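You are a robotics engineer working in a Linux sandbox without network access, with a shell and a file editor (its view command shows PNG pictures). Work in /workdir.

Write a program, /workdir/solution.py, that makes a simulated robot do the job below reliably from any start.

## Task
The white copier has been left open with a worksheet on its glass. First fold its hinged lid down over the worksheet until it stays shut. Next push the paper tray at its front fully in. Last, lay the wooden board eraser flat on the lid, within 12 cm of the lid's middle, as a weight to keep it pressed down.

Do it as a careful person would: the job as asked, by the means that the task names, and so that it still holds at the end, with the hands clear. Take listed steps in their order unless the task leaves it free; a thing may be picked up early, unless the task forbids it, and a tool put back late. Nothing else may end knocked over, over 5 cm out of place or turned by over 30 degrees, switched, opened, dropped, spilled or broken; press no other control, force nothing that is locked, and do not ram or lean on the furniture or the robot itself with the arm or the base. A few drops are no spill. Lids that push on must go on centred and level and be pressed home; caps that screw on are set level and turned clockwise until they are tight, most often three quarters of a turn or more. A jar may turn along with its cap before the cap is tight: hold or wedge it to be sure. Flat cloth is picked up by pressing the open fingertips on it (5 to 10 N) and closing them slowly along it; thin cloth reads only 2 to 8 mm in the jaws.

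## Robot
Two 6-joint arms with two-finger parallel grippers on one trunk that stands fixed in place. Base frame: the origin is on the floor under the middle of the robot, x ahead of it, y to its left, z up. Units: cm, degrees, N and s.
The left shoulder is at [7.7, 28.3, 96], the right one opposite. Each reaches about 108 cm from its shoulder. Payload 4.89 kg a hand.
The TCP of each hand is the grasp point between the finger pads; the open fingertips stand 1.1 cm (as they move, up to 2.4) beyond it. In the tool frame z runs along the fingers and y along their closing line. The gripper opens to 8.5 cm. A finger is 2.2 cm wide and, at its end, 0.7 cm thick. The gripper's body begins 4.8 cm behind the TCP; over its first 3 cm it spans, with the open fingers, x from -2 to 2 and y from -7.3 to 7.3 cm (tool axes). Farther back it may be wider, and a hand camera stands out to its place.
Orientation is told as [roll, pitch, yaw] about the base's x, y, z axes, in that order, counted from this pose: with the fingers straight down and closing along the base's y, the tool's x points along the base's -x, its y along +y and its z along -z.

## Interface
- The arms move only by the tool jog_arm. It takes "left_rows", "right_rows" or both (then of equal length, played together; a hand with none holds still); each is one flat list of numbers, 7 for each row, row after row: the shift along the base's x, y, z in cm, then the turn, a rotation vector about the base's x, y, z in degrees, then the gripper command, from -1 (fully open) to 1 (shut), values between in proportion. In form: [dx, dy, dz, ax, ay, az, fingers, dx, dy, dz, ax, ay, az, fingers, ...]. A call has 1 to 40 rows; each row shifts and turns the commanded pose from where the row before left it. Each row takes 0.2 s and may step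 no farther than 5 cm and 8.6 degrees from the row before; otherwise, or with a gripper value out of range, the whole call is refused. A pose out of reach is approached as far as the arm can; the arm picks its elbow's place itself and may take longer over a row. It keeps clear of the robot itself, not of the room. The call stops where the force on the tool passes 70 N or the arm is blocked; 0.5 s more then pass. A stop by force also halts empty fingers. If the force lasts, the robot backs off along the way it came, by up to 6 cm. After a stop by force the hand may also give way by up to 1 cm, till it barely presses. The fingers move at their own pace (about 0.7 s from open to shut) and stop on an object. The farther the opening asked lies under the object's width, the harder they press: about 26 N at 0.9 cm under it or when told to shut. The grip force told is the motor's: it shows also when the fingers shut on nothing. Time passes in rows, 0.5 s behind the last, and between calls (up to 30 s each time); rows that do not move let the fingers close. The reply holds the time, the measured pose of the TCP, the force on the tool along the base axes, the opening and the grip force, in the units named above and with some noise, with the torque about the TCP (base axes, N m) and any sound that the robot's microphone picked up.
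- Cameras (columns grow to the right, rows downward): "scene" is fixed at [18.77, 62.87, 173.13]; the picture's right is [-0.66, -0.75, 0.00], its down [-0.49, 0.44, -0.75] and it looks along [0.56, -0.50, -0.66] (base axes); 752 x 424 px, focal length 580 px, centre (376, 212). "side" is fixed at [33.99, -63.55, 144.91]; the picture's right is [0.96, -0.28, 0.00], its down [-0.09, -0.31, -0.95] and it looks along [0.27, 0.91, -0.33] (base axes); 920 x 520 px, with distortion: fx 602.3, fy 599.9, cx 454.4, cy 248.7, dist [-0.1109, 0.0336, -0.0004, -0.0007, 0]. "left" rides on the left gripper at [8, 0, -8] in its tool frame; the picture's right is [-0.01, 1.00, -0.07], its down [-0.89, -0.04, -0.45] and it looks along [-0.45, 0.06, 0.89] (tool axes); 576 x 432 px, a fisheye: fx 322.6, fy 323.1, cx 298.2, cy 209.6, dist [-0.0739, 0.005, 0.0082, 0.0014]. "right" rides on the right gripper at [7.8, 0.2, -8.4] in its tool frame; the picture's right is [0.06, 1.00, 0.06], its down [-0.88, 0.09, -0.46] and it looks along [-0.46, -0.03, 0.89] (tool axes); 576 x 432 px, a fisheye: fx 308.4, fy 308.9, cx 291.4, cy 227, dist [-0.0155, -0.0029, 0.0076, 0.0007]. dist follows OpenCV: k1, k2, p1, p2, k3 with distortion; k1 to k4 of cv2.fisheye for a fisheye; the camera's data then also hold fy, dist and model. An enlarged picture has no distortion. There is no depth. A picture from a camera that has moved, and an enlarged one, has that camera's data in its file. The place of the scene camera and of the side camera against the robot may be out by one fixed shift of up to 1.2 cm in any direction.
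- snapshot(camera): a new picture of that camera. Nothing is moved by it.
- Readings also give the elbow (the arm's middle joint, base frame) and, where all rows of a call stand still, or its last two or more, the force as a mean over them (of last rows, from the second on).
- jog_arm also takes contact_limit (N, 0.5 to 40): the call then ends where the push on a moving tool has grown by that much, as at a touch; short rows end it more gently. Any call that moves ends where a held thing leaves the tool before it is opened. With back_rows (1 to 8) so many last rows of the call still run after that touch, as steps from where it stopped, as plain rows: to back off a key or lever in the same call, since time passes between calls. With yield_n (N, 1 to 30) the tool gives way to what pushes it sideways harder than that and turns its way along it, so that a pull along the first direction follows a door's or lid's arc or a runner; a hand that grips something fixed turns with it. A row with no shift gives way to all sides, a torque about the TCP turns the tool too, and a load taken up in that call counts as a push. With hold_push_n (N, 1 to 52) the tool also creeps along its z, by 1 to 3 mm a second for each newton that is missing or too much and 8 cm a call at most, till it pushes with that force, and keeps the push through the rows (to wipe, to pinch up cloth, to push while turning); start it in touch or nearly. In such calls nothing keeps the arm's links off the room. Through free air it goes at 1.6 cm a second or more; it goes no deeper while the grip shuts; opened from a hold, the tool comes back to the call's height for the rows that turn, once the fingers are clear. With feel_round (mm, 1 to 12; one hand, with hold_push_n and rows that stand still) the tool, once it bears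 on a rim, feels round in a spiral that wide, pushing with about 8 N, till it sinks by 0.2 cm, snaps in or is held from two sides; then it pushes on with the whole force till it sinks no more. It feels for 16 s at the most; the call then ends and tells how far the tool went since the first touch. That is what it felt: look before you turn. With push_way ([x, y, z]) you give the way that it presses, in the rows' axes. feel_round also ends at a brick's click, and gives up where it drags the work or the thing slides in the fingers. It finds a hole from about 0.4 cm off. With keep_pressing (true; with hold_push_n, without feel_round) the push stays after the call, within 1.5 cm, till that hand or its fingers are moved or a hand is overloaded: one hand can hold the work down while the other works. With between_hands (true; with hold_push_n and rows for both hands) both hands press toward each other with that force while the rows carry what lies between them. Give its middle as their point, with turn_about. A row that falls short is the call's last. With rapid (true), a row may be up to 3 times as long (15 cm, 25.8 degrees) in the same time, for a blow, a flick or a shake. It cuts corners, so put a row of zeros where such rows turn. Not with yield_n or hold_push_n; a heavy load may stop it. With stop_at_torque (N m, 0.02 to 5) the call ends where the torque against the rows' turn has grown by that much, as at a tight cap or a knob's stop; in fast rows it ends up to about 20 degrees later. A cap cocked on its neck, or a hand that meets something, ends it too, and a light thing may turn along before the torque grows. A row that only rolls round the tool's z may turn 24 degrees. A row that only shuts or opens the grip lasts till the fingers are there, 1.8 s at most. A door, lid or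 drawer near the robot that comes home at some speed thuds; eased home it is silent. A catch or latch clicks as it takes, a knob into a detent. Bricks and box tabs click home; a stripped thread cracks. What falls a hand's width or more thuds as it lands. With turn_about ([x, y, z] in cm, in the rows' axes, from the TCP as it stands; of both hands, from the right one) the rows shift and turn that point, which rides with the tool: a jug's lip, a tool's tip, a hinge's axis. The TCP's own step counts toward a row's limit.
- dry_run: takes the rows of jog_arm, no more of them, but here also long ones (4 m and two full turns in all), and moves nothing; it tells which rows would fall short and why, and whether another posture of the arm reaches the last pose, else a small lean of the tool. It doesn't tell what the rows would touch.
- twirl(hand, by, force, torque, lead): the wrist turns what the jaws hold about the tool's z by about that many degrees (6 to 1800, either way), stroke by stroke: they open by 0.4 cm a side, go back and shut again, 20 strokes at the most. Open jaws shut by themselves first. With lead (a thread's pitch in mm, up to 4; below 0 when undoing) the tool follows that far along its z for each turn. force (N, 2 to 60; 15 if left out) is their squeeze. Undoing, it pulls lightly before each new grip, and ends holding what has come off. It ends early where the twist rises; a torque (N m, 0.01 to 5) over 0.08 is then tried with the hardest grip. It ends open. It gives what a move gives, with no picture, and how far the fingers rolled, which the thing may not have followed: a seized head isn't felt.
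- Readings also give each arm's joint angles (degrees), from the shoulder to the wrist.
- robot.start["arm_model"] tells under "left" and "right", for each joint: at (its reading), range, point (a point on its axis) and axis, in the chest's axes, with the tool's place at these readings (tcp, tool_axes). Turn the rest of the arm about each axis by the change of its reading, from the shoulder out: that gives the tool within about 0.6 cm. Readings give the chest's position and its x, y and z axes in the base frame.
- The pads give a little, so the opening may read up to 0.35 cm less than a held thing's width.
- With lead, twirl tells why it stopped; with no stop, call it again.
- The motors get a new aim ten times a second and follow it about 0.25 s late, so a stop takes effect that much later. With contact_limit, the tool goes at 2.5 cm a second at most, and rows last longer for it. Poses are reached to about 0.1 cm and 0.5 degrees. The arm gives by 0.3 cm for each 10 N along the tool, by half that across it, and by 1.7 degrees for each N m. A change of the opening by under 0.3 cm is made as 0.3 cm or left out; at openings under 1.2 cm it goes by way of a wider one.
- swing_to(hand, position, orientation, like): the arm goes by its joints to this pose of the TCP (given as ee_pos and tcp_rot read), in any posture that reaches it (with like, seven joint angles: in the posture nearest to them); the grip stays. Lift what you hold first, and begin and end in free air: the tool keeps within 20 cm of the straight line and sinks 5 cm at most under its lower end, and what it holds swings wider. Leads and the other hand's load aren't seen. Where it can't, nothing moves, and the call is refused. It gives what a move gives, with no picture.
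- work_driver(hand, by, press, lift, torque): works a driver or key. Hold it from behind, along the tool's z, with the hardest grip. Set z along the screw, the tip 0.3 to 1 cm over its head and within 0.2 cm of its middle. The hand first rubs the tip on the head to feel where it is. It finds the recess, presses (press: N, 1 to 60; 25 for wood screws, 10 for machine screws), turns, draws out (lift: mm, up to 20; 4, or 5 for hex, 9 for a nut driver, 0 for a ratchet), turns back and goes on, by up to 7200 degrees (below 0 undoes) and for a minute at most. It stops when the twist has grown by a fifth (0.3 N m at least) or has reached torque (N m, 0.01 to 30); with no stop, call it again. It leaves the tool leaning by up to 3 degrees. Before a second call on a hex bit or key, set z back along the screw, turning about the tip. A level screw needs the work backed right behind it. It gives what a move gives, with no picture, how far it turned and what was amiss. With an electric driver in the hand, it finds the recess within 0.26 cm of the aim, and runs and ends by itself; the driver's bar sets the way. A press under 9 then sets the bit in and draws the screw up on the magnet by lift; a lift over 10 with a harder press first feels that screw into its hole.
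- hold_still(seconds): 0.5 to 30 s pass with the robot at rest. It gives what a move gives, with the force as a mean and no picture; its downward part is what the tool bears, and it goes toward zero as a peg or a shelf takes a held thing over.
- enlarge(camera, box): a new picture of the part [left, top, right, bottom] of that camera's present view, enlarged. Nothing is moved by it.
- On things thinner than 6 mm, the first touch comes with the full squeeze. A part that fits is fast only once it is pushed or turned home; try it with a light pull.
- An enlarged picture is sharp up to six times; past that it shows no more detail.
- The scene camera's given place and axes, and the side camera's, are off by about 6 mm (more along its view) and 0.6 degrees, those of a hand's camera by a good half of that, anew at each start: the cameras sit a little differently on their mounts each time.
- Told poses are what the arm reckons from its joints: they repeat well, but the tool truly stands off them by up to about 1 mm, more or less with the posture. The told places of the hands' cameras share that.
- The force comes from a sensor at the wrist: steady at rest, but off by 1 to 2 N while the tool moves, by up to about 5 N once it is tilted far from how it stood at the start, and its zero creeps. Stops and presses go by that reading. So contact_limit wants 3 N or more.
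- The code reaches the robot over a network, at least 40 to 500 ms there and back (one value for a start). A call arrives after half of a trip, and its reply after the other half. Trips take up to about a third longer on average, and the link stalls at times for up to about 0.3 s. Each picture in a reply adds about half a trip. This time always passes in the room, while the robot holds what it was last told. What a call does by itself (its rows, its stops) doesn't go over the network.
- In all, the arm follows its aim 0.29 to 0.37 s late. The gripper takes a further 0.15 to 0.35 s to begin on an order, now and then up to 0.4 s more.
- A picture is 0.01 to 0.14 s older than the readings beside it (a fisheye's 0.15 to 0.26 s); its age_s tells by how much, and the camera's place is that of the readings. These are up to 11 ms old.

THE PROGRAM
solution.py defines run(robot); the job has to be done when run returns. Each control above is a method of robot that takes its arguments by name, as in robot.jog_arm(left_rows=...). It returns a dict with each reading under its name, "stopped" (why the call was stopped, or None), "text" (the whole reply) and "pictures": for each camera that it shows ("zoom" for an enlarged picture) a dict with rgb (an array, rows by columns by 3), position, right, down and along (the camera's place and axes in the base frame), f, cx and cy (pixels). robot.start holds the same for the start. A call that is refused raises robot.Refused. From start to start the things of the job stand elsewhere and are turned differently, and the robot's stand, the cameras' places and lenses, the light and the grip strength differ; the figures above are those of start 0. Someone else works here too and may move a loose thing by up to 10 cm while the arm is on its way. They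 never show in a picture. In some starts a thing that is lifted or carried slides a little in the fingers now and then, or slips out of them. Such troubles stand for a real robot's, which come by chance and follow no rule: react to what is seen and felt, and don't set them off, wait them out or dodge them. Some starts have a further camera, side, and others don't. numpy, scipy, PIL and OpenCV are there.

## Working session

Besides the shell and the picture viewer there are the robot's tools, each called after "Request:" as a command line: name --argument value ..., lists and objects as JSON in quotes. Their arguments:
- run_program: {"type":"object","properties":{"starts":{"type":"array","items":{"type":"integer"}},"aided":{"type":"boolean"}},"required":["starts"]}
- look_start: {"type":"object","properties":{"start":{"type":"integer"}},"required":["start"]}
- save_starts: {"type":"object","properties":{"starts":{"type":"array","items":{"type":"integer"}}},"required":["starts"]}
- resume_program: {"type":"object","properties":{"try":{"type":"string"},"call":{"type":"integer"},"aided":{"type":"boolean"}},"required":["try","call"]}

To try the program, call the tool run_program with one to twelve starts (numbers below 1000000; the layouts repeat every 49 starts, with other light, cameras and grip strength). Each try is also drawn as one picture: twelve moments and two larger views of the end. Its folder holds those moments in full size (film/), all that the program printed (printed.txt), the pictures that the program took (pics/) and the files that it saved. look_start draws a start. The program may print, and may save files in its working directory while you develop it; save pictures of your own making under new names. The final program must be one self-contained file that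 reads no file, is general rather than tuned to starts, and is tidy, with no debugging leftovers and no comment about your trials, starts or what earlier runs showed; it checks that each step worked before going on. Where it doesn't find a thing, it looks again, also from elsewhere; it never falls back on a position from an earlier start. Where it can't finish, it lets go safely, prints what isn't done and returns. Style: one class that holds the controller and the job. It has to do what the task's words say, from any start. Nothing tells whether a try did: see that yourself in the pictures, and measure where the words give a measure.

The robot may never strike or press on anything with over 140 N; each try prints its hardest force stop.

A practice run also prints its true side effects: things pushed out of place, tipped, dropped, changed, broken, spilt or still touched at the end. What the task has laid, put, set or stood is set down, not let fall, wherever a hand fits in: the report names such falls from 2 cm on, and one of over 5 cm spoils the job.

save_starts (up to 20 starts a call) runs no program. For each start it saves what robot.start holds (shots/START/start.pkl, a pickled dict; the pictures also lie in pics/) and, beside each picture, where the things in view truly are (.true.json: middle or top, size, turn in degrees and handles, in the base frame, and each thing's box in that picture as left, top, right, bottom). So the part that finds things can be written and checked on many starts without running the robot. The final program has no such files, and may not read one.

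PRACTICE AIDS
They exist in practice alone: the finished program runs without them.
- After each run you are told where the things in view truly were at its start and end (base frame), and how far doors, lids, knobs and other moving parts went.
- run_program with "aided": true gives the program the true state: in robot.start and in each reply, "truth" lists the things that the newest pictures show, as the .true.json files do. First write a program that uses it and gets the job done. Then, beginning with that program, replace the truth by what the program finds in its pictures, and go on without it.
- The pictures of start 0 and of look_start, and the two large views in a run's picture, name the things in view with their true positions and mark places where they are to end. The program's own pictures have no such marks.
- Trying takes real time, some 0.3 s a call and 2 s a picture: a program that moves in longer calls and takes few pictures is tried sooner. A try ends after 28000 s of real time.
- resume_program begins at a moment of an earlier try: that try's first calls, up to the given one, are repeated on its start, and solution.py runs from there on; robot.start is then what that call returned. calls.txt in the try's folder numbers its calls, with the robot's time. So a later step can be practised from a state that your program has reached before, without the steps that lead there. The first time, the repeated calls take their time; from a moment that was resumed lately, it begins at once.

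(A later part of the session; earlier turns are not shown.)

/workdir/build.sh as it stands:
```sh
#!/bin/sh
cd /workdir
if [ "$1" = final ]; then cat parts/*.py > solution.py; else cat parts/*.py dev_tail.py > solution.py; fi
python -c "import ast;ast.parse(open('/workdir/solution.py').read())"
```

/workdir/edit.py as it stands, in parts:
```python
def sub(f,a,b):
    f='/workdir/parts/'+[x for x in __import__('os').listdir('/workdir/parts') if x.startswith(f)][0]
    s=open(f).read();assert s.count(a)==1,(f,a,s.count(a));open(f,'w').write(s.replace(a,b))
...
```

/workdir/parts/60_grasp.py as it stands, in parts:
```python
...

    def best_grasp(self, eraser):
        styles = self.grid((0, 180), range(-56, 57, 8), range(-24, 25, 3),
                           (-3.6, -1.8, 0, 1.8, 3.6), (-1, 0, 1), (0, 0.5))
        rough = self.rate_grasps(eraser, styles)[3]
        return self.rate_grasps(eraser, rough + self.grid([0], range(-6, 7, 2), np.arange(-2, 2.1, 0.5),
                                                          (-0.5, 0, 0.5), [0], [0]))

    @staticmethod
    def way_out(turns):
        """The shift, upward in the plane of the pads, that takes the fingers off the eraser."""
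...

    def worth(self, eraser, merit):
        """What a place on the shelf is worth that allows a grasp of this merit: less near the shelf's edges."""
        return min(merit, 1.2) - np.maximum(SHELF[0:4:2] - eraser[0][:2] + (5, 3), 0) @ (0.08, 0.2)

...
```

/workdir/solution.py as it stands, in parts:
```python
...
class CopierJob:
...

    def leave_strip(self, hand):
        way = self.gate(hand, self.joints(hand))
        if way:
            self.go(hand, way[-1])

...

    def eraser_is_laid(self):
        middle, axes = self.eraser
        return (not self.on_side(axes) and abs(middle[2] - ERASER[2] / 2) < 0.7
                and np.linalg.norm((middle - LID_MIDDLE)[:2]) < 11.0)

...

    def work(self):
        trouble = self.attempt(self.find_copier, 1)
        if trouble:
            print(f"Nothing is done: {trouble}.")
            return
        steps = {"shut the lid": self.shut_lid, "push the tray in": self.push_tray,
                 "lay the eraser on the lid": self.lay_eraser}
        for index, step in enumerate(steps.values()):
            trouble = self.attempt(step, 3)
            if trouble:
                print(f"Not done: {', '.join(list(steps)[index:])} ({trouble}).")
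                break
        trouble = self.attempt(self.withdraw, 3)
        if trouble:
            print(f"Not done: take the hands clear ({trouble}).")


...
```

Request:
run_program --starts '[148,149,150,151,153,154,158,159,161,162,163,164]'

```text
start 148: the program ran to its end; ended at 162 s after 67 calls; force stops 0; side effects: none; picture: runs/040_start148/film.png
truly, at the start (base frame, cm): copier lid middle [82.4, -30.0, 102.6], turned to 52.5 degrees (shut 0.0, open 80.0); copier paper tray middle [62.3, -27.9, 80.5], slid to 10.0 (shut 0.0, open 22.0); board eraser middle [74.0, -55.8, 81.2], turned 62.0 degrees
truly, at the end (base frame, cm): copier lid middle [77.6, -30.5, 90.8], turned to -0.0 degrees (shut 0.0, open 80.0); copier paper tray middle [72.2, -26.8, 80.5], slid to 0.0 (shut 0.0, open 22.0); board eraser middle [77.5, -30.3, 93.4], turned 50.0 degrees
truly, parts that move: copier lid turns from 0 (shut) to 80 (open) degrees: 52.5 at the start, -0 to 52.5 on the way, -0 at the end; copier paper tray slides from 0 (shut) to 220 (open) mm: 100 at the start, -0 to 100 on the way, 0 at the end; copier power key slides from 0 (shut) to 3 (open) mm: -0 at the start, -0 to -0 on the way, -0 at the end; copier copy key slides from 0 (shut) to 3 (open) mm: -0 at the start, -0 to -0 on the way, -0 at the end

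start 149: the program ran to its end; ended at 171 s after 63 calls; force stops 0; side effects: none; picture: runs/040_start149/film.png
truly, at the start (base frame, cm): copier lid middle [83.6, -32.9, 102.4], turned to 50.0 degrees (shut 0.0, open 80.0); copier paper tray middle [64.3, -30.9, 80.8], slid to 9.52 (shut 0.0, open 22.0); board eraser middle [75.0, -59.0, 81.5], turned 8.0 degrees
truly, at the end (base frame, cm): copier lid middle [79.2, -33.4, 91.1], turned to -0.0 degrees (shut 0.0, open 80.0); copier paper tray middle [73.8, -29.8, 80.8], slid to 0.0 (shut 0.0, open 22.0); board eraser middle [79.2, -33.2, 93.7], turned 8.0 degrees
truly, parts that move: copier lid turns from 0 (shut) to 80 (open) degrees: 50 at the start, -0 to 50 on the way, -0 at the end; copier paper tray slides from 0 (shut) to 220 (open) mm: 95.2 at the start, -0 to 95.2 on the way, 0 at the end; copier power key slides from 0 (shut) to 3 (open) mm: -0 at the start, -0 to -0 on the way, -0 at the end; copier copy key slides from 0 (shut) to 3 (open) mm: -0 at the start, -0 to -0 on the way, -0 at the end

start 150: the program ran to its end; ended at 189 s after 75 calls; force stops 0; side effects: none; picture: runs/040_start150/film.png
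truly, at the start (base frame, cm): copier lid middle [76.2, 32.2, 104.2], turned to 54.5 degrees (shut 0.0, open 80.0); copier paper tray middle [58.4, 21.8, 81.8], slid to 10.0 (shut 0.0, open 22.0); board eraser middle [84.4, 6.4, 82.5], turned -122.0 degrees; copier copy key middle [51.9, 39.2, 90.9], slid to -0.0 (shut 0.0, open 0.3)
truly, at the end (base frame, cm): copier lid middle [72.3, 28.6, 92.1], turned to -0.0 degrees (shut 0.0, open 80.0); copier paper tray middle [65.8, 28.5, 81.8], slid to 0.0 (shut 0.0, open 22.0); board eraser middle [72.2, 28.7, 94.7], turned -121.0 degrees; copier copy key middle [51.9, 39.2, 90.9], slid to -0.0 (shut 0.0, open 0.3)
truly, parts that move: copier lid turns from 0 (shut) to 80 (open) degrees: 54.5 at the start, -0 to 54.5 on the way, -0 at the end; copier paper tray slides from 0 (shut) to 220 (open) mm: 100 at the start, -0 to 100 on the way, 0 at the end; copier copy key slides from 0 (shut) to 3 (open) mm: -0 at the start, -0 to -0 on the way, -0 at the end; copier power key slides from 0 (shut) to 3 (open) mm: -0 at the start, -0 to -0 on the way, -0 at the end

start 151: the program ran to its end; ended at 163 s after 64 calls; force stops 0; side effects: none; picture: runs/040_start151/film.png
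truly, at the start (base frame, cm): copier lid middle [85.4, -24.4, 102.4], turned to 50.0 degrees (shut 0.0, open 80.0); copier paper tray middle [67.3, -21.6, 80.8], slid to 8.43 (shut 0.0, open 22.0); board eraser middle [83.1, -49.3, 81.5], turned -38.0 degrees
truly, at the end (base frame, cm): copier lid middle [81.0, -24.8, 91.1], turned to -0.0 degrees (shut 0.0, open 80.0); copier paper tray middle [75.7, -20.9, 80.8], slid to 0.0 (shut 0.0, open 22.0); board eraser middle [80.9, -24.6, 93.7], turned -26.0 degrees
truly, parts that move: copier lid turns from 0 (shut) to 80 (open) degrees: 50 at the start, -0 to 50 on the way, -0 at the end; copier paper tray slides from 0 (shut) to 220 (open) mm: 84.3 at the start, -0 to 84.3 on the way, 0 at the end; copier power key slides from 0 (shut) to 3 (open) mm: -0 at the start, -0 to -0 on the way, -0 at the end; copier copy key slides from 0 (shut) to 3 (open) mm: -0 at the start, -0 to -0 on the way, -0 at the end

start 153: the program ran to its end; ended at 197 s after 79 calls; force stops 0; side effects: none; picture: runs/040_start153/film.png
truly, at the start (base frame, cm): copier lid middle [75.8, 38.8, 103.3], turned to 50.0 degrees (shut 0.0, open 80.0); copier paper tray middle [57.3, 28.1, 81.6], slid to 11.59 (shut 0.0, open 22.0); board eraser middle [89.6, 20.9, 82.3], turned 26.0 degrees; copier copy key middle [52.1, 46.5, 90.8], slid to -0.0 (shut 0.0, open 0.3)
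truly, at the end (base frame, cm): copier lid middle [72.4, 35.9, 91.9], turned to -0.0 degrees (shut 0.0, open 80.0); copier paper tray middle [65.9, 35.8, 81.6], slid to 0.0 (shut 0.0, open 22.0); board eraser middle [72.3, 36.0, 94.5], turned 39.0 degrees; copier copy key middle [52.1, 46.5, 90.8], slid to -0.0 (shut 0.0, open 0.3)
truly, parts that move: copier lid turns from 0 (shut) to 80 (open) degrees: 50 at the start, -0 to 50 on the way, -0 at the end; copier paper tray slides from 0 (shut) to 220 (open) mm: 115.9 at the start, -0 to 115.9 on the way, 0 at the end; copier copy key slides from 0 (shut) to 3 (open) mm: -0 at the start, -0 to -0 on the way, -0 at the end; copier power key slides from 0 (shut) to 3 (open) mm: -0 at the start, -0 to -0 on the way, -0 at the end

start 154: the program ran to its end; ended at 155 s after 67 calls; force stops 0; side effects: none; picture: runs/040_start154/film.png
truly, at the start (base frame, cm): copier lid middle [82.7, -34.0, 103.8], turned to 53.8 degrees (shut 0.0, open 80.0); copier paper tray middle [63.9, -30.3, 81.6], slid to 8.59 (shut 0.0, open 22.0); board eraser middle [78.0, -59.1, 82.3], turned 75.0 degrees
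truly, at the end (base frame, cm): copier lid middle [77.6, -34.1, 91.9], turned to -0.0 degrees (shut 0.0, open 80.0); copier paper tray middle [72.5, -30.0, 81.6], slid to 0.0 (shut 0.0, open 22.0); board eraser middle [77.5, -34.0, 94.5], turned 63.0 degrees
truly, parts that move: copier lid turns from 0 (shut) to 80 (open) degrees: 53.8 at the start, -0 to 53.8 on the way, -0 at the end; copier paper tray slides from 0 (shut) to 220 (open) mm: 85.9 at the start, -0 to 85.9 on the way, 0 at the end; copier power key slides from 0 (shut) to 3 (open) mm: -0 at the start, -0 to -0 on the way, -0 at the end; copier copy key slides from 0 (shut) to 3 (open) mm: -0 at the start, -0 to -0 on the way, -0 at the end

start 158: the program ran to its end; ended at 151 s after 63 calls; force stops 0; side effects: none; picture: runs/040_start158/film.png
truly, at the start (base frame, cm): copier lid middle [77.3, -48.0, 101.8], turned to 50.0 degrees (shut 0.0, open 80.0); copier paper tray middle [56.8, -41.6, 80.2], slid to 11.63 (shut 0.0, open 22.0); board eraser middle [64.3, -69.4, 80.9], turned 6.0 degrees
truly, at the end (base frame, cm): copier lid middle [72.8, -47.5, 90.5], turned to -0.0 degrees (shut 0.0, open 80.0); copier paper tray middle [68.4, -42.8, 80.2], slid to 0.0 (shut 0.0, open 22.0); board eraser middle [72.7, -47.4, 93.1], turned 7.0 degrees
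truly, parts that move: copier lid turns from 0 (shut) to 80 (open) degrees: 50 at the start, -0 to 50 on the way, -0 at the end; copier paper tray slides from 0 (shut) to 220 (open) mm: 116.3 at the start, -0 to 116.3 on the way, 0 at the end; copier power key slides from 0 (shut) to 3 (open) mm: -0 at the start, -0 to -0 on the way, -0 at the end; copier copy key slides from 0 (shut) to 3 (open) mm: -0 at the start, -0 to -0 on the way, -0 at the end

start 159: the program ran to its end; ended at 189 s after 81 calls; force stops 0; side effects: none; picture: runs/040_start159/film.png
truly, at the start (base frame, cm): copier lid middle [81.1, 29.6, 103.8], turned to 52.1 degrees (shut 0.0, open 80.0); copier paper tray middle [62.7, 18.0, 81.8], slid to 11.64 (shut 0.0, open 22.0); board eraser middle [92.0, 9.5, 82.5], turned 50.0 degrees
truly, at the end (base frame, cm): copier lid middle [77.6, 26.3, 92.1], turned to -0.0 degrees (shut 0.0, open 80.0); copier paper tray middle [71.1, 26.0, 81.8], slid to 0.0 (shut 0.0, open 22.0); board eraser middle [77.3, 26.4, 94.7], turned 48.0 degrees
truly, parts that move: copier lid turns from 0 (shut) to 80 (open) degrees: 52.1 at the start, -0 to 52.1 on the way, -0 at the end; copier paper tray slides from 0 (shut) to 220 (open) mm: 116.4 at the start, -0 to 116.4 on the way, 0 at the end; copier copy key slides from 0 (shut) to 3 (open) mm: -0 at the start, -0 to -0 on the way, -0 at the end; copier power key slides from 0 (shut) to 3 (open) mm: -0 at the start, -0 to -0 on the way, -0 at the end

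start 161: the program ran to its end; ended at 167 s after 67 calls; force stops 0; side effects: none; picture: runs/040_start161/film.png
truly, at the start (base frame, cm): copier lid middle [73.0, -44.8, 103.1], turned to 54.5 degrees (shut 0.0, open 80.0); copier paper tray middle [53.1, -39.3, 80.7], slid to 10.0 (shut 0.0, open 22.0); board eraser middle [66.8, -67.5, 81.4], turned -165.0 degrees; framed tulip picture middle [55.5, -81.2, 133.4], turned 176.0 degrees
truly, at the end (base frame, cm): copier lid middle [67.7, -44.4, 91.0], turned to -0.0 degrees (shut 0.0, open 80.0); copier paper tray middle [63.1, -39.9, 80.7], slid to 0.0 (shut 0.0, open 22.0); board eraser middle [67.7, -44.7, 93.6], turned -165.0 degrees; framed tulip picture middle [55.5, -81.2, 133.4], turned 176.0 degrees
truly, parts that move: copier lid turns from 0 (shut) to 80 (open) degrees: 54.5 at the start, -0 to 54.5 on the way, -0 at the end; copier paper tray slides from 0 (shut) to 220 (open) mm: 100 at the start, -0 to 100 on the way, 0 at the end; copier power key slides from 0 (shut) to 3 (open) mm: -0 at the start, -0 to -0 on the way, -0 at the end; copier copy key slides from 0 (shut) to 3 (open) mm: -0 at the start, -0 to -0 on the way, -0 at the end

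start 162: the program ran to its end; ended at 137 s after 62 calls; force stops 0; side effects: none; picture: runs/040_start162/film.png
truly, at the start (base frame, cm): copier lid middle [82.5, 22.0, 102.4], turned to 50.0 degrees (shut 0.0, open 80.0); copier paper tray middle [64.3, 10.5, 80.7], slid to 11.75 (shut 0.0, open 22.0); board eraser middle [90.5, -3.4, 81.4], turned 12.0 degrees
truly, at the end (base frame, cm): copier lid middle [79.3, 19.0, 91.0], turned to -0.0 degrees (shut 0.0, open 80.0); copier paper tray middle [72.8, 18.6, 80.7], slid to 0.0 (shut 0.0, open 22.0); board eraser middle [76.1, 16.4, 93.6], turned 12.0 degrees; copier copy key middle [58.5, 28.8, 89.9], slid to -0.0 (shut 0.0, open 0.3)
truly, parts that move: copier lid turns from 0 (shut) to 80 (open) degrees: 50 at the start, -0 to 50 on the way, -0 at the end; copier paper tray slides from 0 (shut) to 220 (open) mm: 117.5 at the start, -0 to 117.5 on the way, 0 at the end; copier power key slides from 0 (shut) to 3 (open) mm: -0 at the start, -0 to -0 on the way, -0 at the end; copier copy key slides from 0 (shut) to 3 (open) mm: -0 at the start, -0 to -0 on the way, -0 at the end

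start 163: the program ran to its end; ended at 155 s after 62 calls; force stops 0; side effects: none; picture: runs/040_start163/film.png
truly, at the start (base frame, cm): copier lid middle [92.8, -25.4, 101.9], turned to 48.3 degrees (shut 0.0, open 80.0); copier paper tray middle [74.9, -20.1, 80.6], slid to 9.03 (shut 0.0, open 22.0); board eraser middle [89.9, -51.0, 81.3], turned -30.0 degrees
truly, at the end (base frame, cm): copier lid middle [88.6, -25.1, 90.9], turned to -0.0 degrees (shut 0.0, open 80.0); copier paper tray middle [84.0, -20.6, 80.6], slid to 0.0 (shut 0.0, open 22.0); board eraser middle [88.7, -24.9, 93.5], turned -30.0 degrees
truly, parts that move: copier lid turns from 0 (shut) to 80 (open) degrees: 48.3 at the start, -0 to 48.3 on the way, -0 at the end; copier paper tray slides from 0 (shut) to 220 (open) mm: 90.3 at the start, -0 to 90.3 on the way, 0 at the end; copier power key slides from 0 (shut) to 3 (open) mm: -0 at the start, -0 to -0 on the way, -0 at the end; copier copy key slides from 0 (shut) to 3 (open) mm: -0 at the start, -0 to -0 on the way, -0 at the end

start 164: the program ran to its end; ended at 187 s after 82 calls; force stops 0; side effects: none; picture: runs/040_start164/film.png
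truly, at the start (base frame, cm): copier lid middle [93.8, -20.0, 101.0], turned to 43.9 degrees (shut 0.0, open 80.0); copier paper tray middle [76.7, -15.5, 80.5], slid to 8.87 (shut 0.0, open 22.0); board eraser middle [87.7, -45.6, 81.2], turned 147.0 degrees
truly, at the end (base frame, cm): copier lid middle [90.4, -20.0, 90.8], turned to -0.0 degrees (shut 0.0, open 80.0); copier paper tray middle [85.5, -15.7, 80.5], slid to 0.0 (shut 0.0, open 22.0); board eraser middle [90.5, -19.6, 93.4], turned 150.0 degrees
truly, parts that move: copier lid turns from 0 (shut) to 80 (open) degrees: 43.9 at the start, -0 to 43.9 on the way, -0 at the end; copier paper tray slides from 0 (shut) to 220 (open) mm: 88.7 at the start, -0 to 88.7 on the way, 0 at the end; copier power key slides from 0 (shut) to 3 (open) mm: -0 at the start, -0 to -0 on the way, -0 at the end; copier copy key slides from 0 (shut) to 3 (open) mm: -0 at the start, -0 to -0 on the way, -0 at the end
```

```bash
cd /workdir && python odd.py 040
```

```text
148 d0 p1 s1 short 0.37 -0.76 cop 0.92 0.89 grasp 1.46/2.20 F 1 L3 T7 S2 P1 L1 W1
149 d0 p1 s1 short 0.21 -0.40 cop 0.91 0.87 grasp 1.20/1.42 F 0 L2 T4 S1 P1 L2 W1 
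      TRAY 73.5 l 26 [-37.75 0.58 -10.45] F [-3.5 2.1 0.8] op 0.0 gap -1.40 7 heard: thud stopped in row 15 (left hand): the force on the tool changed by as muc
150 d0 p2 s2 short -0.03 -0.32 cop 0.93 0.91 grasp 1.35/1.93 0.78/1.21 F 1 L7 T4 S1 P1 L2 W1
151 d0 p1 s1 short 0.15 -0.50 cop 0.90 0.83 grasp 1.15/1.53 F 2 L4 T2 S2 P2 L3 W1 
      TRAY 69.1 l 26 [-37.65 0.64 -10.43] F [-2. -0.2 -0.4] op 0.0 gap -1.48 7 heard: thud stopped in row 16 (left hand): the force on the tool changed by as mu
153 d1 p1 s2 short -0.01 -0.28 cop 0.92 0.90 grasp 0.22/1.00 1.27/1.86 F 2 L2 T4 S16 P2 L2 W1 
      SURVEY 131.9 l 21 [-11.3 -25.2 -6.22] F [-0.2 1. 0.8] op 0.0 gap 2.27 4 stopped in row 19 (left hand): the force on the tool changed by as muc
154 d0 p1 s1 short -0.48 -0.56 cop 0.92 0.92 grasp 1.43/2.24 F 1 L22 T5 S2 P4 L2 W1
158 d0 p1 s1 short 0.09 -0.54 cop 0.75 0.73 grasp 0.71/1.04 F 2 L7 T5 S2 P4 L3 W1
159 d1 p1 s2 short -0.21 -0.43 cop 0.92 0.88 grasp -1.60/-0.36 0.76/1.02 F 2 L20 T3 S2 D17 L3 W1
161 d0 p1 s1 short 0.06 -0.48 cop 0.87 0.83 grasp 0.98/1.30 F 1 L5 T5 S2 P2 L3 W1
162 d0 p1 s1 short 0.01 -0.41 cop 0.86 0.83 grasp 1.00/1.09 F 2 L21 T2 S1 P2 L2 W0
163 d0 p1 s1 short -0.03 -0.10 cop 0.89 0.85 grasp 0.63/1.06 F 1 L17 T4 S1 P2 L2 W1
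164 d1 p2 s1 short -0.13 -0.01 cop 0.88 0.82 grasp 0.76/1.02 0.00/0.67 0.65/1.00 F 1 L20 T5 S2 P1 D15 L2 W1
```

```bash
cd /workdir && rm -rf parts_v5 && cp -r parts parts_v5 && python - <<'EOF'
import glob
# keep one blank line between the sections of the class
for f in sorted(glob.glob('/workdir/parts/*.py'))[:-1]:
    s=open(f).read().rstrip('\n')+'\n\n';open(f,'w').write(s)
EOF
./build.sh final && python lint.py && awk 'length>120{print FILENAME": "FNR": "length}' solution.py; grep -nE "#" solution.py | grep -v -- "-----" | cut -c1-140; grep -niE "trial|earlier|practice|debug|todo|start [0-9]|pickle|aided" solution.py; python - <<'EOF'
import re
s=open('/workdir/solution.py').read()
print('triple blank inside class:',len(re.findall(r'\n\n\n    ',s)))
EOF
python -m pyflakes solution.py 2>&1 | head -3; tail -8 solution.py; md5sum solution.py
```

```text
unused local worth self
1415 lines 105 methods; no doc: ['__init__', 'look', 'look_round', 'behind_lid', 'on_side', 'joints', 'other', 'shift', 'begin_stroke', 'best_grasp', 'leave_strip', 'holds', 'eraser_is_laid', 'work']
['        borne = self.box_distance(self.footprint(eraser)[0][None], [SHELF, LID])[0] < 0.8', '    def footprint(self, eraser):', '        foot, heading, width, height = self.footprint(eraser)', '        foot, heading, _, height = self.footprint(eraser)', '        foot, heading, width, height = self.footprint(eraser)', '        (middle, axes), heading = eraser, self.footprint(eraser)[1]', '        size = np.array([ERASER[0], self.footprint(eraser)[2], 0])', '            way = way[:max(7, np.sum(~self.beside(style[3:] + way @ self.footprint(self.eraser)[1][:, :2])) - 2)]', '            print(f"Nothing is done: {trouble}.")', '                print(f"Not done: {\', \'.join(list(steps)[index:])} ({trouble}).")',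 '            print(f"Not done: take the hands clear ({trouble}).")']
19:# The arms and their grippers.
24:ARM_BALLS = 25  # so many balls outline an arm without its hand
27:SHAFT_RADIUS = 1.3  # of the shut fingers, just behind their tips
32:SEAT_ERROR = np.array([0.3, 0.3, 0.5, 0.006, 0.006, 0.006])  # of a camera on its mount, in cm and radians
34:# The copier's build.
35:BODY = (-28.5, 0.9, -21.5, 21.5, -12.2, -2.45)  # boxes are: x from, to, y from, to, z from, to
47:OPEN_CORNER = np.array([-23.0, -30.0])  # where a hand has most room on the shelf right of the copier
48:STRIP_SIGHT = np.array([-16.0, -23.5, -8.8])  # in view from wherever the shelf right of the copier is
50:# What stands round it.
53:    (-29.5, 9.0, -33.7, 45.0, -200.0, -13.7),      # shelf, lowered to let the fingertips near
54:    (-29.0, 9.0, 23.0, 200.0, -200.0, 6.0),        # things on the left
55:    (3.0, 90.0, -200.0, 200.0, -200.0, 200.0),     # back wall
56:    (-0.5, 9.0, -34.0, -25.0, -20.0, 4.5),         # plug
57:    (-1.5, 9.0, 42.0, 200.0, 14.0, 200.0),         # picture on the back wall
58:    (-57.5, 90.0, -200.0, -43.1, -200.0, 200.0),   # side wall
59:    (-42.3, -6.2, -60.0, -40.4, 26.4, 200.0),      # pictures on the side wall
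60:    (-34.0, -15.0, -60.0, -34.5, -200.0, -12.5),   # bag
61:    (-74.0, 0.0, -200.0, -49.0, -200.0, 200.0),    # window bay
67:# The eraser: a wooden block on a felt pad.
71:FRICTION_RADIUS = 5.5  # how far from its middle the shelf rubs on it, on average
72:NARROW_GRIP = 4.2  # below this opening it is held by its top and its felt, as when it lay on its side
73:TIPPED = 55.0  # turned so far from its side, it settles on its felt
74:LYING = np.array([3, 3, 0.05, 0.002, 0.002, 0.6])  # how free its pose is as it lies, in cm and radians
75:GRIPPED = np.array([0.25, 0.25, 0.12, 0.01, 0.01, 0.02])  # and as it sits between the fingers
76:SWELL = 0.05  # how much larger or smaller it may look all round
triple blank inside class: 0
python3.13: No module named pyflakes
                break
        trouble = self.attempt(self.withdraw, 3)
        if trouble:
            print(f"Not done: take the hands clear ({trouble}).")


def run(robot):
    CopierJob(robot).work()
6865cb1f6a03ee28b818279a01b049f1  solution.py
```

```bash
cd /workdir && python - <<'EOF'
from edit import *
if 'def worth(self' in open('parts/60_grasp.py').read():
    sub('60','''    def worth(self, eraser, merit):''','''    @staticmethod
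    def worth(eraser, merit):''')
    sub('60','''    def best_grasp(self, eraser):
''','''    def best_grasp(self, eraser):
        """The best grasp, sought roughly first and then finely."""
''')
    sub('70','''    def leave_strip(self, hand):
''','''    def leave_strip(self, hand):
        """Take a hand that is down beside the copier up over the lid."""
''')
    sub('70','''    def eraser_is_laid(self):
''','''    def eraser_is_laid(self):
        """Whether the eraser was last seen flat on the lid and near its middle."""
''')
    sub('80','''    def work(self):
''','''    def work(self):
        """Do the steps in their order, each only once the one before has worked, and take the hands clear."""
''')
EOF
./build.sh final && python lint.py | head -2 | cut -c1-250; awk 'length>120{print FNR": "length}' solution.py; python -c "import solution; print(solution.run)"; rm -rf __pycache__/solution*; grep -c "^class \|^def " solution.py; md5sum solution.py
```

```text
1420 lines 105 methods; no doc: ['__init__', 'look', 'look_round', 'behind_lid', 'on_side', 'joints', 'other', 'shift', 'begin_stroke', 'holds']
['        borne = self.box_distance(self.footprint(eraser)[0][None], [SHELF, LID])[0] < 0.8', '    def footprint(self, eraser):', '        foot, heading, width, height = self.footprint(eraser)', '        foot, heading, _, height = self.footprint(eras
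<function run at 0x7fde1d695ee0>
2
1a82cbd858172d4218530fe3049e17ce  solution.py
```

Request:
run_program --starts '[36,37,38,39,40,41,42,43,44,45,46,47]'

```text
start 36: the program ran to its end; ended at 146 s after 70 calls; force stops 0; side effects: none; picture: runs/041_start36/film.png
truly, at the start (base frame, cm): copier lid middle [81.9, -30.4, 101.3], turned to 46.1 degrees (shut 0.0, open 80.0); copier paper tray middle [64.3, -27.6, 80.4], slid to 8.61 (shut 0.0, open 22.0); board eraser middle [74.6, -55.3, 81.1], turned -127.0 degrees
truly, at the end (base frame, cm): copier lid middle [78.2, -30.7, 90.7], turned to -0.0 degrees (shut 0.0, open 80.0); copier paper tray middle [72.9, -26.9, 80.4], slid to 0.0 (shut 0.0, open 22.0); board eraser middle [78.2, -30.4, 93.3], turned -145.0 degrees
truly, parts that move: copier lid turns from 0 (shut) to 80 (open) degrees: 46.1 at the start, -0 to 46.1 on the way, -0 at the end; copier paper tray slides from 0 (shut) to 220 (open) mm: 86.1 at the start, -0 to 86.1 on the way, 0 at the end; copier power key slides from 0 (shut) to 3 (open) mm: -0 at the start, -0 to -0 on the way, -0 at the end; copier copy key slides from 0 (shut) to 3 (open) mm: -0 at the start, -0 to -0 on the way, -0 at the end

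start 37: the program ran to its end; ended at 170 s after 72 calls; force stops 0; side effects: none; picture: runs/041_start37/film.png
truly, at the start (base frame, cm): copier lid middle [72.9, 37.1, 103.6], turned to 52.8 degrees (shut 0.0, open 80.0); copier paper tray middle [56.7, 25.6, 81.5], slid to 9.44 (shut 0.0, open 22.0); board eraser middle [84.7, 14.2, 82.2], turned -99.0 degrees
truly, at the end (base frame, cm): copier lid middle [69.5, 33.4, 91.8], turned to -0.0 degrees (shut 0.0, open 80.0); copier paper tray middle [63.1, 32.6, 81.5], slid to 0.0 (shut 0.0, open 22.0); board eraser middle [69.4, 33.6, 94.4], turned -99.0 degrees
truly, parts that move: copier lid turns from 0 (shut) to 80 (open) degrees: 52.8 at the start, -0 to 52.8 on the way, -0 at the end; copier paper tray slides from 0 (shut) to 220 (open) mm: 94.4 at the start, -0 to 94.4 on the way, 0 at the end; copier power key slides from 0 (shut) to 3 (open) mm: -0 at the start, -0 to -0 on the way, -0 at the end; copier copy key slides from 0 (shut) to 3 (open) mm: -0 at the start, -0 to -0 on the way, -0 at the end

start 38: the program ran to its end; ended at 148 s after 62 calls; force stops 0; side effects: none; picture: runs/041_start38/film.png
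truly, at the start (base frame, cm): copier lid middle [91.5, -32.0, 102.2], turned to 52.3 degrees (shut 0.0, open 80.0); copier paper tray middle [73.1, -26.4, 80.2], slid to 9.0 (shut 0.0, open 22.0); board eraser middle [86.3, -56.0, 80.9], turned 78.0 degrees; framed tulip picture middle [74.1, -68.3, 132.9], turned 176.0 degrees
truly, at the end (base frame, cm): copier lid middle [86.7, -31.6, 90.5], turned to -0.0 degrees (shut 0.0, open 80.0); copier paper tray middle [82.1, -27.1, 80.2], slid to 0.0 (shut 0.0, open 22.0); board eraser middle [86.8, -31.5, 93.1], turned 84.0 degrees; framed tulip picture middle [74.1, -68.3, 132.9], turned 176.0 degrees
truly, parts that move: copier lid turns from 0 (shut) to 80 (open) degrees: 52.3 at the start, -0 to 52.3 on the way, -0 at the end; copier paper tray slides from 0 (shut) to 220 (open) mm: 90 at the start, -0 to 90 on the way, 0 at the end; copier power key slides from 0 (shut) to 3 (open) mm: -0 at the start, -0 to -0 on the way, -0 at the end; copier copy key slides from 0 (shut) to 3 (open) mm: -0 at the start, -0 to -0 on the way, -0 at the end

start 39: the program ran to its end; ended at 175 s after 71 calls; force stops 0; side effects: none; picture: runs/041_start39/film.png
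truly, at the start (base frame, cm): copier lid middle [87.5, 19.5, 103.0], turned to 55.0 degrees (shut 0.0, open 80.0); copier paper tray middle [68.7, 8.8, 80.6], slid to 10.93 (shut 0.0, open 22.0); board eraser middle [95.4, -3.9, 81.3], turned -158.0 degrees
truly, at the end (base frame, cm): copier lid middle [83.4, 16.0, 90.9], turned to -0.0 degrees (shut 0.0, open 80.0); copier paper tray middle [76.9, 16.0, 80.6], slid to 0.0 (shut 0.0, open 22.0); board eraser middle [81.6, 14.8, 93.5], turned -162.0 degrees
truly, parts that move: copier lid turns from 0 (shut) to 80 (open) degrees: 55 at the start, -0 to 55 on the way, -0 at the end; copier paper tray slides from 0 (shut) to 220 (open) mm: 109.3 at the start, -0 to 109.3 on the way, 0 at the end; copier power key slides from 0 (shut) to 3 (open) mm: -0 at the start, -0 to -0 on the way, -0 at the end; copier copy key slides from 0 (shut) to 3 (open) mm: -0 at the start, -0 to -0 on the way, -0 at the end

start 40: the program ran to its end; ended at 283 s after 99 calls; force stops 0; side effects: none; picture: runs/041_start40/film.png
truly, at the start (base frame, cm): copier lid middle [92.0, -14.7, 103.0], turned to 50.0 degrees (shut 0.0, open 80.0); copier paper tray middle [71.1, -9.7, 81.4], slid to 11.71 (shut 0.0, open 22.0); board eraser middle [85.1, -36.9, 82.1], turned 171.0 degrees
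truly, at the end (base frame, cm): copier lid middle [87.6, -14.5, 91.7], turned to -0.0 degrees (shut 0.0, open 80.0); copier paper tray middle [82.8, -10.1, 81.4], slid to 0.0 (shut 0.0, open 22.0); board eraser middle [87.4, -14.4, 94.3], turned 161.0 degrees
truly, parts that move: copier lid turns from 0 (shut) to 80 (open) degrees: 50 at the start, -0 to 50 on the way, -0 at the end; copier paper tray slides from 0 (shut) to 220 (open) mm: 117.1 at the start, -0 to 117.1 on the way, 0 at the end; copier power key slides from 0 (shut) to 3 (open) mm: -0 at the start, -0 to -0 on the way, -0 at the end; copier copy key slides from 0 (shut) to 3 (open) mm: -0 at the start, -0 to -0 on the way, -0 at the end

start 41: the program ran to its end; ended at 158 s after 59 calls; force stops 0; side effects: none; picture: runs/041_start41/film.png
truly, at the start (base frame, cm): copier lid middle [84.7, 20.8, 103.0], turned to 53.2 degrees (shut 0.0, open 80.0); copier paper tray middle [67.1, 11.4, 80.8], slid to 9.51 (shut 0.0, open 22.0); board eraser middle [91.6, -8.0, 81.5], turned 101.0 degrees
truly, at the end (base frame, cm): copier lid middle [80.9, 17.5, 91.1], turned to -0.0 degrees (shut 0.0, open 80.0); copier paper tray middle [74.4, 17.6, 80.8], slid to 0.0 (shut 0.0, open 22.0); board eraser middle [74.7, 12.7, 93.7], turned 105.0 degrees
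truly, parts that move: copier lid turns from 0 (shut) to 80 (open) degrees: 53.2 at the start, -0 to 53.2 on the way, -0 at the end; copier paper tray slides from 0 (shut) to 220 (open) mm: 95.1 at the start, -0 to 95.1 on the way, 0 at the end; copier power key slides from 0 (shut) to 3 (open) mm: -0 at the start, -0 to -0 on the way, -0 at the end; copier copy key slides from 0 (shut) to 3 (open) mm: -0 at the start, -0 to -0 on the way, -0 at the end

start 42: the program ran to its end; ended at 28 s after 20 calls; force stops 0; side effects: none; picture: runs/041_start42/film.png
truly, at the start (base frame, cm): copier lid middle [11.3, 109.5, 103.1], turned to 55.6 degrees (shut 0.0, open 80.0); copier paper tray middle [6.9, 89.6, 80.5], slid to 9.44 (shut 0.0, open 22.0); board eraser middle [34.4, 104.0, 81.2], turned 85.0 degrees
truly, at the end (base frame, cm): copier lid middle [11.3, 109.5, 103.1], turned to 55.6 degrees (shut 0.0, open 80.0); copier paper tray middle [6.9, 89.6, 80.5], slid to 9.44 (shut 0.0, open 22.0); board eraser middle [34.4, 104.0, 81.2], turned 85.0 degrees
truly, parts that move: copier lid turns from 0 (shut) to 80 (open) degrees: 55.6 at the start, 55.6 to 55.6 on the way, 55.6 at the end; copier paper tray slides from 0 (shut) to 220 (open) mm: 94.4 at the start, 94.4 to 94.4 on the way, 94.4 at the end
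Nothing is done: the copier is not to be seen.

start 43: the program ran to its end; ended at 176 s after 70 calls; force stops 0; side effects: none; picture: runs/041_start43/film.png
truly, at the start (base frame, cm): copier lid middle [75.1, 33.6, 102.9], turned to 51.6 degrees (shut 0.0, open 80.0); copier paper tray middle [59.2, 23.5, 81.0], slid to 8.62 (shut 0.0, open 22.0); board eraser middle [88.7, 12.0, 81.7], turned -173.0 degrees; copier copy key middle [50.7, 39.4, 90.1], slid to -0.0 (shut 0.0, open 0.3)
truly, at the end (base frame, cm): copier lid middle [71.7, 30.2, 91.3], turned to -0.0 degrees (shut 0.0, open 80.0); copier paper tray middle [65.3, 29.6, 81.0], slid to 0.0 (shut 0.0, open 22.0); board eraser middle [71.5, 30.3, 93.9], turned -163.0 degrees; copier copy key middle [50.7, 39.4, 90.1], slid to -0.0 (shut 0.0, open 0.3)
truly, parts that move: copier lid turns from 0 (shut) to 80 (open) degrees: 51.6 at the start, -0 to 51.6 on the way, -0 at the end; copier paper tray slides from 0 (shut) to 220 (open) mm: 86.2 at the start, -0 to 86.2 on the way, 0 at the end; copier copy key slides from 0 (shut) to 3 (open) mm: -0 at the start, -0 to -0 on the way, -0 at the end; copier power key slides from 0 (shut) to 3 (open) mm: -0 at the start, -0 to -0 on the way, -0 at the end

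start 44: the program ran to its end; ended at 144 s after 65 calls; force stops 0; side effects: none; picture: runs/041_start44/film.png
truly, at the start (base frame, cm): copier lid middle [99.0, -15.0, 101.6], turned to 47.8 degrees (shut 0.0, open 80.0); copier paper tray middle [80.5, -13.0, 80.3], slid to 9.19 (shut 0.0, open 22.0); board eraser middle [97.2, -41.0, 81.0], turned -106.0 degrees
truly, at the end (base frame, cm): copier lid middle [95.0, -15.5, 90.6], turned to -0.0 degrees (shut 0.0, open 80.0); copier paper tray middle [89.6, -11.9, 80.3], slid to 0.0 (shut 0.0, open 22.0); board eraser middle [93.0, -15.4, 93.2], turned -79.0 degrees
truly, parts that move: copier lid turns from 0 (shut) to 80 (open) degrees: 47.8 at the start, -0 to 47.8 on the way, -0 at the end; copier paper tray slides from 0 (shut) to 220 (open) mm: 91.9 at the start, -0 to 91.9 on the way, 0 at the end; copier copy key slides from 0 (shut) to 3 (open) mm: -0 at the start, -0 to -0 on the way, -0 at the end; copier power key slides from 0 (shut) to 3 (open) mm: -0 at the start, -0 to -0 on the way, -0 at the end

start 45: the program ran to its end; ended at 228 s after 100 calls; force stops 0; side effects: none; picture: runs/041_start45/film.png
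truly, at the start (base frame, cm): copier lid middle [93.9, -20.8, 101.7], turned to 50.0 degrees (shut 0.0, open 80.0); copier paper tray middle [73.6, -15.8, 80.1], slid to 11.1 (shut 0.0, open 22.0); board eraser middle [86.3, -44.0, 80.8], turned 165.0 degrees
truly, at the end (base frame, cm): copier lid middle [89.4, -20.6, 90.4], turned to -0.0 degrees (shut 0.0, open 80.0); copier paper tray middle [84.7, -16.2, 80.1], slid to 0.0 (shut 0.0, open 22.0); board eraser middle [89.3, -20.3, 93.0], turned 166.0 degrees
truly, parts that move: copier lid turns from 0 (shut) to 80 (open) degrees: 50 at the start, -0 to 50 on the way, -0 at the end; copier paper tray slides from 0 (shut) to 220 (open) mm: 111 at the start, -0 to 111 on the way, 0 at the end; copier power key slides from 0 (shut) to 3 (open) mm: -0 at the start, -0 to -0 on the way, -0 at the end; copier copy key slides from 0 (shut) to 3 (open) mm: -0 at the start, -0 to -0 on the way, -0 at the end

start 46: the program ran to its end; ended at 182 s after 80 calls; force stops 0; side effects: none; picture: runs/041_start46/film.png
truly, at the start (base frame, cm): copier lid middle [74.6, 35.6, 102.8], turned to 45.8 degrees (shut 0.0, open 80.0); copier paper tray middle [58.3, 26.8, 82.0], slid to 9.42 (shut 0.0, open 22.0); board eraser middle [92.4, 15.7, 82.7], turned -177.0 degrees
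truly, at the end (base frame, cm): copier lid middle [71.9, 33.2, 92.3], turned to -0.0 degrees (shut 0.0, open 80.0); copier paper tray middle [65.4, 33.1, 82.0], slid to 0.0 (shut 0.0, open 22.0); board eraser middle [71.7, 32.8, 94.9], turned 173.0 degrees
truly, parts that move: copier lid turns from 0 (shut) to 80 (open) degrees: 45.8 at the start, -0 to 45.8 on the way, -0 at the end; copier paper tray slides from 0 (shut) to 220 (open) mm: 94.2 at the start, -0 to 94.2 on the way, 0 at the end; copier copy key slides from 0 (shut) to 3 (open) mm: -0 at the start, -0 to -0 on the way, -0 at the end; copier power key slides from 0 (shut) to 3 (open) mm: -0 at the start, -0 to -0 on the way, -0 at the end

start 47: the program ran to its end; ended at 226 s after 86 calls; force stops 0; side effects: none; picture: runs/041_start47/film.png
truly, at the start (base frame, cm): copier lid middle [99.3, 8.3, 103.2], turned to 56.2 degrees (shut 0.0, open 80.0); copier paper tray middle [79.2, 11.0, 80.6], slid to 9.26 (shut 0.0, open 22.0); board eraser middle [91.3, -18.6, 81.3], turned -134.0 degrees
truly, at the end (base frame, cm): copier lid middle [93.7, 7.8, 90.9], turned to -0.0 degrees (shut 0.0, open 80.0); copier paper tray middle [88.4, 11.7, 80.6], slid to 0.0 (shut 0.0, open 22.0); board eraser middle [93.4, 8.1, 93.5], turned -137.0 degrees
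truly, parts that move: copier lid turns from 0 (shut) to 80 (open) degrees: 56.2 at the start, -0 to 56.2 on the way, -0 at the end; copier paper tray slides from 0 (shut) to 220 (open) mm: 92.6 at the start, -0 to 92.6 on the way, 0 at the end; copier power key slides from 0 (shut) to 3 (open) mm: -0 at the start, -0 to -0 on the way, -0 at the end; copier copy key slides from 0 (shut) to 3 (open) mm: -0 at the start, -0 to -0 on the way, -0 at the end
```

View /workdir/runs/041_start42/film.png

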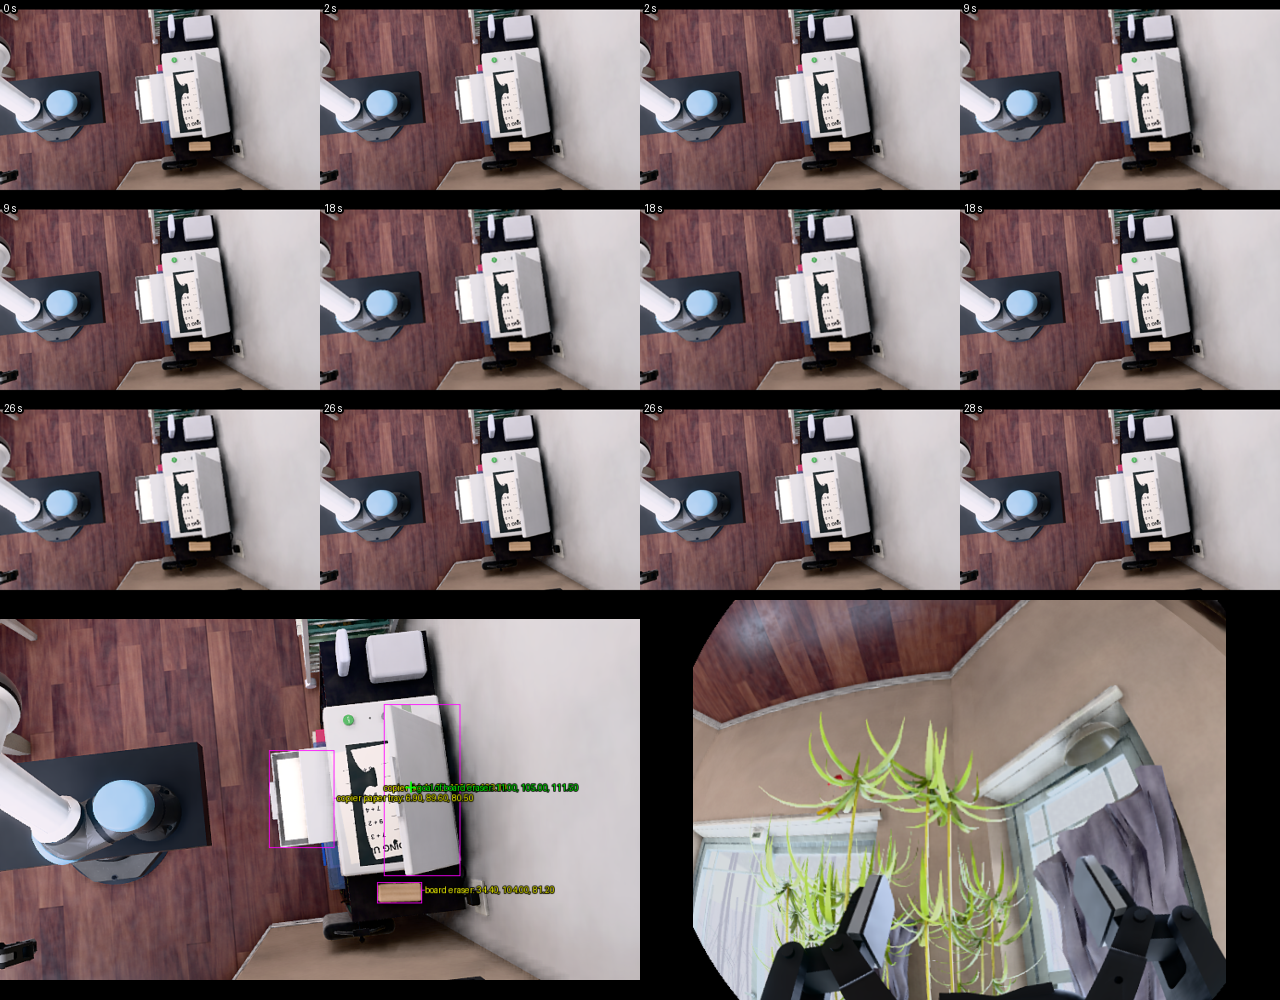

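Request:
save_starts --starts '[42,91,140,189,238,287,36,37,38,39,40,41,43,44,45,46,47]'

```text
shots/42: start.pkl, pics/000_scene.true.json, pics/000_right.true.json, pics/000_left.true.json, pics/000_side.true.json
shots/91: start.pkl, pics/000_scene.true.json, pics/000_right.true.json, pics/000_left.true.json, pics/000_side.true.json
shots/140: start.pkl, pics/000_scene.true.json, pics/000_right.true.json, pics/000_left.true.json, pics/000_side.true.json
shots/189: start.pkl, pics/000_scene.true.json, pics/000_right.true.json, pics/000_left.true.json, pics/000_side.true.json
shots/238: start.pkl, pics/000_scene.true.json, pics/000_right.true.json, pics/000_left.true.json, pics/000_side.true.json
shots/287: start.pkl, pics/000_scene.true.json, pics/000_right.true.json, pics/000_left.true.json, pics/000_side.true.json
shots/36: start.pkl, pics/000_scene.true.json, pics/000_right.true.json, pics/000_left.true.json, pics/000_side.true.json
shots/37: start.pkl, pics/000_scene.true.json, pics/000_right.true.json, pics/000_left.true.json, pics/000_side.true.json
shots/38: start.pkl, pics/000_scene.true.json, pics/000_right.true.json, pics/000_left.true.json, pics/000_side.true.json
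shots/39: start.pkl, pics/000_scene.true.json, pics/000_right.true.json, pics/000_left.true.json, pics/000_side.true.json
shots/40: start.pkl, pics/000_scene.true.json, pics/000_right.true.json, pics/000_left.true.json, pics/000_side.true.json
shots/41: start.pkl, pics/000_scene.true.json, pics/000_right.true.json, pics/000_left.true.json, pics/000_side.true.json
shots/43: start.pkl, pics/000_scene.true.json, pics/000_right.true.json, pics/000_left.true.json, pics/000_side.true.json
shots/44: start.pkl, pics/000_scene.true.json, pics/000_right.true.json, pics/000_left.true.json, pics/000_side.true.json
shots/45: start.pkl, pics/000_scene.true.json, pics/000_right.true.json, pics/000_left.true.json, pics/000_side.true.json
shots/46: start.pkl, pics/000_scene.true.json, pics/000_right.true.json, pics/000_left.true.json, pics/000_side.true.json
shots/47: start.pkl, pics/000_scene.true.json, pics/000_right.true.json, pics/000_left.true.json, pics/000_side.true.json
```

```bash
cd /workdir && ls runs/041_start42/pics | grep png | tr '\n' ' '; cat mont.py; cat lib.py | head -40
```

```text
000_left.png 000_right.png 000_scene.png 000_side.png 002_scene.png 003_right.png 004_left.png 005_side.png 008_scene.png 009_right.png 010_left.png 011_side.png 014_scene.png 015_right.png 016_left.png 017_side.png 020_scene.png 021_right.png 022_left.png 023_side.png import sys,pickle,numpy as np,cv2
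def mont(ims,cols,out,scale=1.0):
    h=max(i.shape[0] for i in ims);w=max(i.shape[1] for i in ims)
    rows=(len(ims)+cols-1)//cols
    M=np.zeros((rows*h,cols*w,3),np.uint8)
    for k,i in enumerate(ims):
        M[k//cols*h:k//cols*h+i.shape[0],k%cols*w:k%cols*w+i.shape[1]]=i
    if scale!=1: M=cv2.resize(M,None,fx=scale,fy=scale,interpolation=cv2.INTER_AREA)
    cv2.imwrite(out,M[...,::-1])
if __name__=='__main__':
    cam=sys.argv[1]; ims=[]
    for s in sys.argv[3:]:
        d=pickle.load(open(f'shots/{s}/start.pkl','rb'))
        im=d['pictures'][cam]['rgb'].copy()
        cv2.putText(im,s,(5,25),0,0.8,(255,255,0),2); ims.append(im)
    mont(ims,3,sys.argv[2])
import json,glob,pickle,os,sys
import numpy as np,cv2
from mont import mont
def truth(s):
    T={}
    for f in glob.glob(f'shots/{s}/pics/*.true.json'):
        for t in json.load(open(f))['things']: T[t['name']]=t
    return T
def start(s): return pickle.load(open(f'shots/{s}/start.pkl','rb'))
def Rz(a): c,s=np.cos(a),np.sin(a); return np.array([[c,-s,0],[s,c,0],[0,0,1.]])
def frame_of(T):
    l=T['copier lid'];tr=T['copier paper tray']
    o=np.array(l['pivot']); d=o-np.array(tr['handles'][0])
    return o,np.arctan2(d[1],d[0])
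def frame(s): return frame_of(truth(s))
def project(c,P):
    P=np.asarray(P,float)-c['position']
    x=P@c['right'];y=P@c['down'];z=P@c['along']
    m=c.get('model');fy=c.get('fy',c['f'])
    if m=='fisheye':
        r=np.hypot(x,y)+1e-12;t=np.arctan2(r,z);k=c['dist']
        td=t*(1+k[0]*t**2+k[1]*t**4+k[2]*t**6+k[3]*t**8)
        a=x/r*td;b=y/r*td
    else:
        a=x/z;b=y/z
        if m=='radial':
            k1,k2,p1,p2,k3=c['dist'];r2=a*a+b*b;g=1+k1*r2+k2*r2**2+k3*r2**3
            a,b=a*g+2*p1*a*b+p2*(r2+2*a*a),b*g+p1*(r2+2*b*b)+2*p2*a*b
    return np.stack([c['f']*a+c['cx'],fy*b+c['cy']],-1)
def ortho(c,o,yaw,org,du,dv,w,h):
    R=Rz(yaw);U,V=np.meshgrid(np.arange(w),np.arange(h))
    P=np.array(org)+U[...,None]*np.array(du)+V[...,None]*np.array(dv)
    p=project(c,P@R.T+o).astype(np.float32)-0.5
    return cv2.remap(c['rgb'],p[...,0],p[...,1],cv2.INTER_CUBIC)
def ray(c,uv):
    uv=np.asarray(uv,float)
    a=(uv[...,0]-c['cx'])/c['f'];b=(uv[...,1]-c['cy'])/c.get('fy',c['f']);m=c.get('model')
    if m=='fisheye':
        td=np.hypot(a,b)+1e-12;t=td.copy();k=c['dist']
        for _ in range(20): t=td/(1+k[0]*t**2+k[1]*t**4+k[2]*t**6+k[3]*t**8)
```

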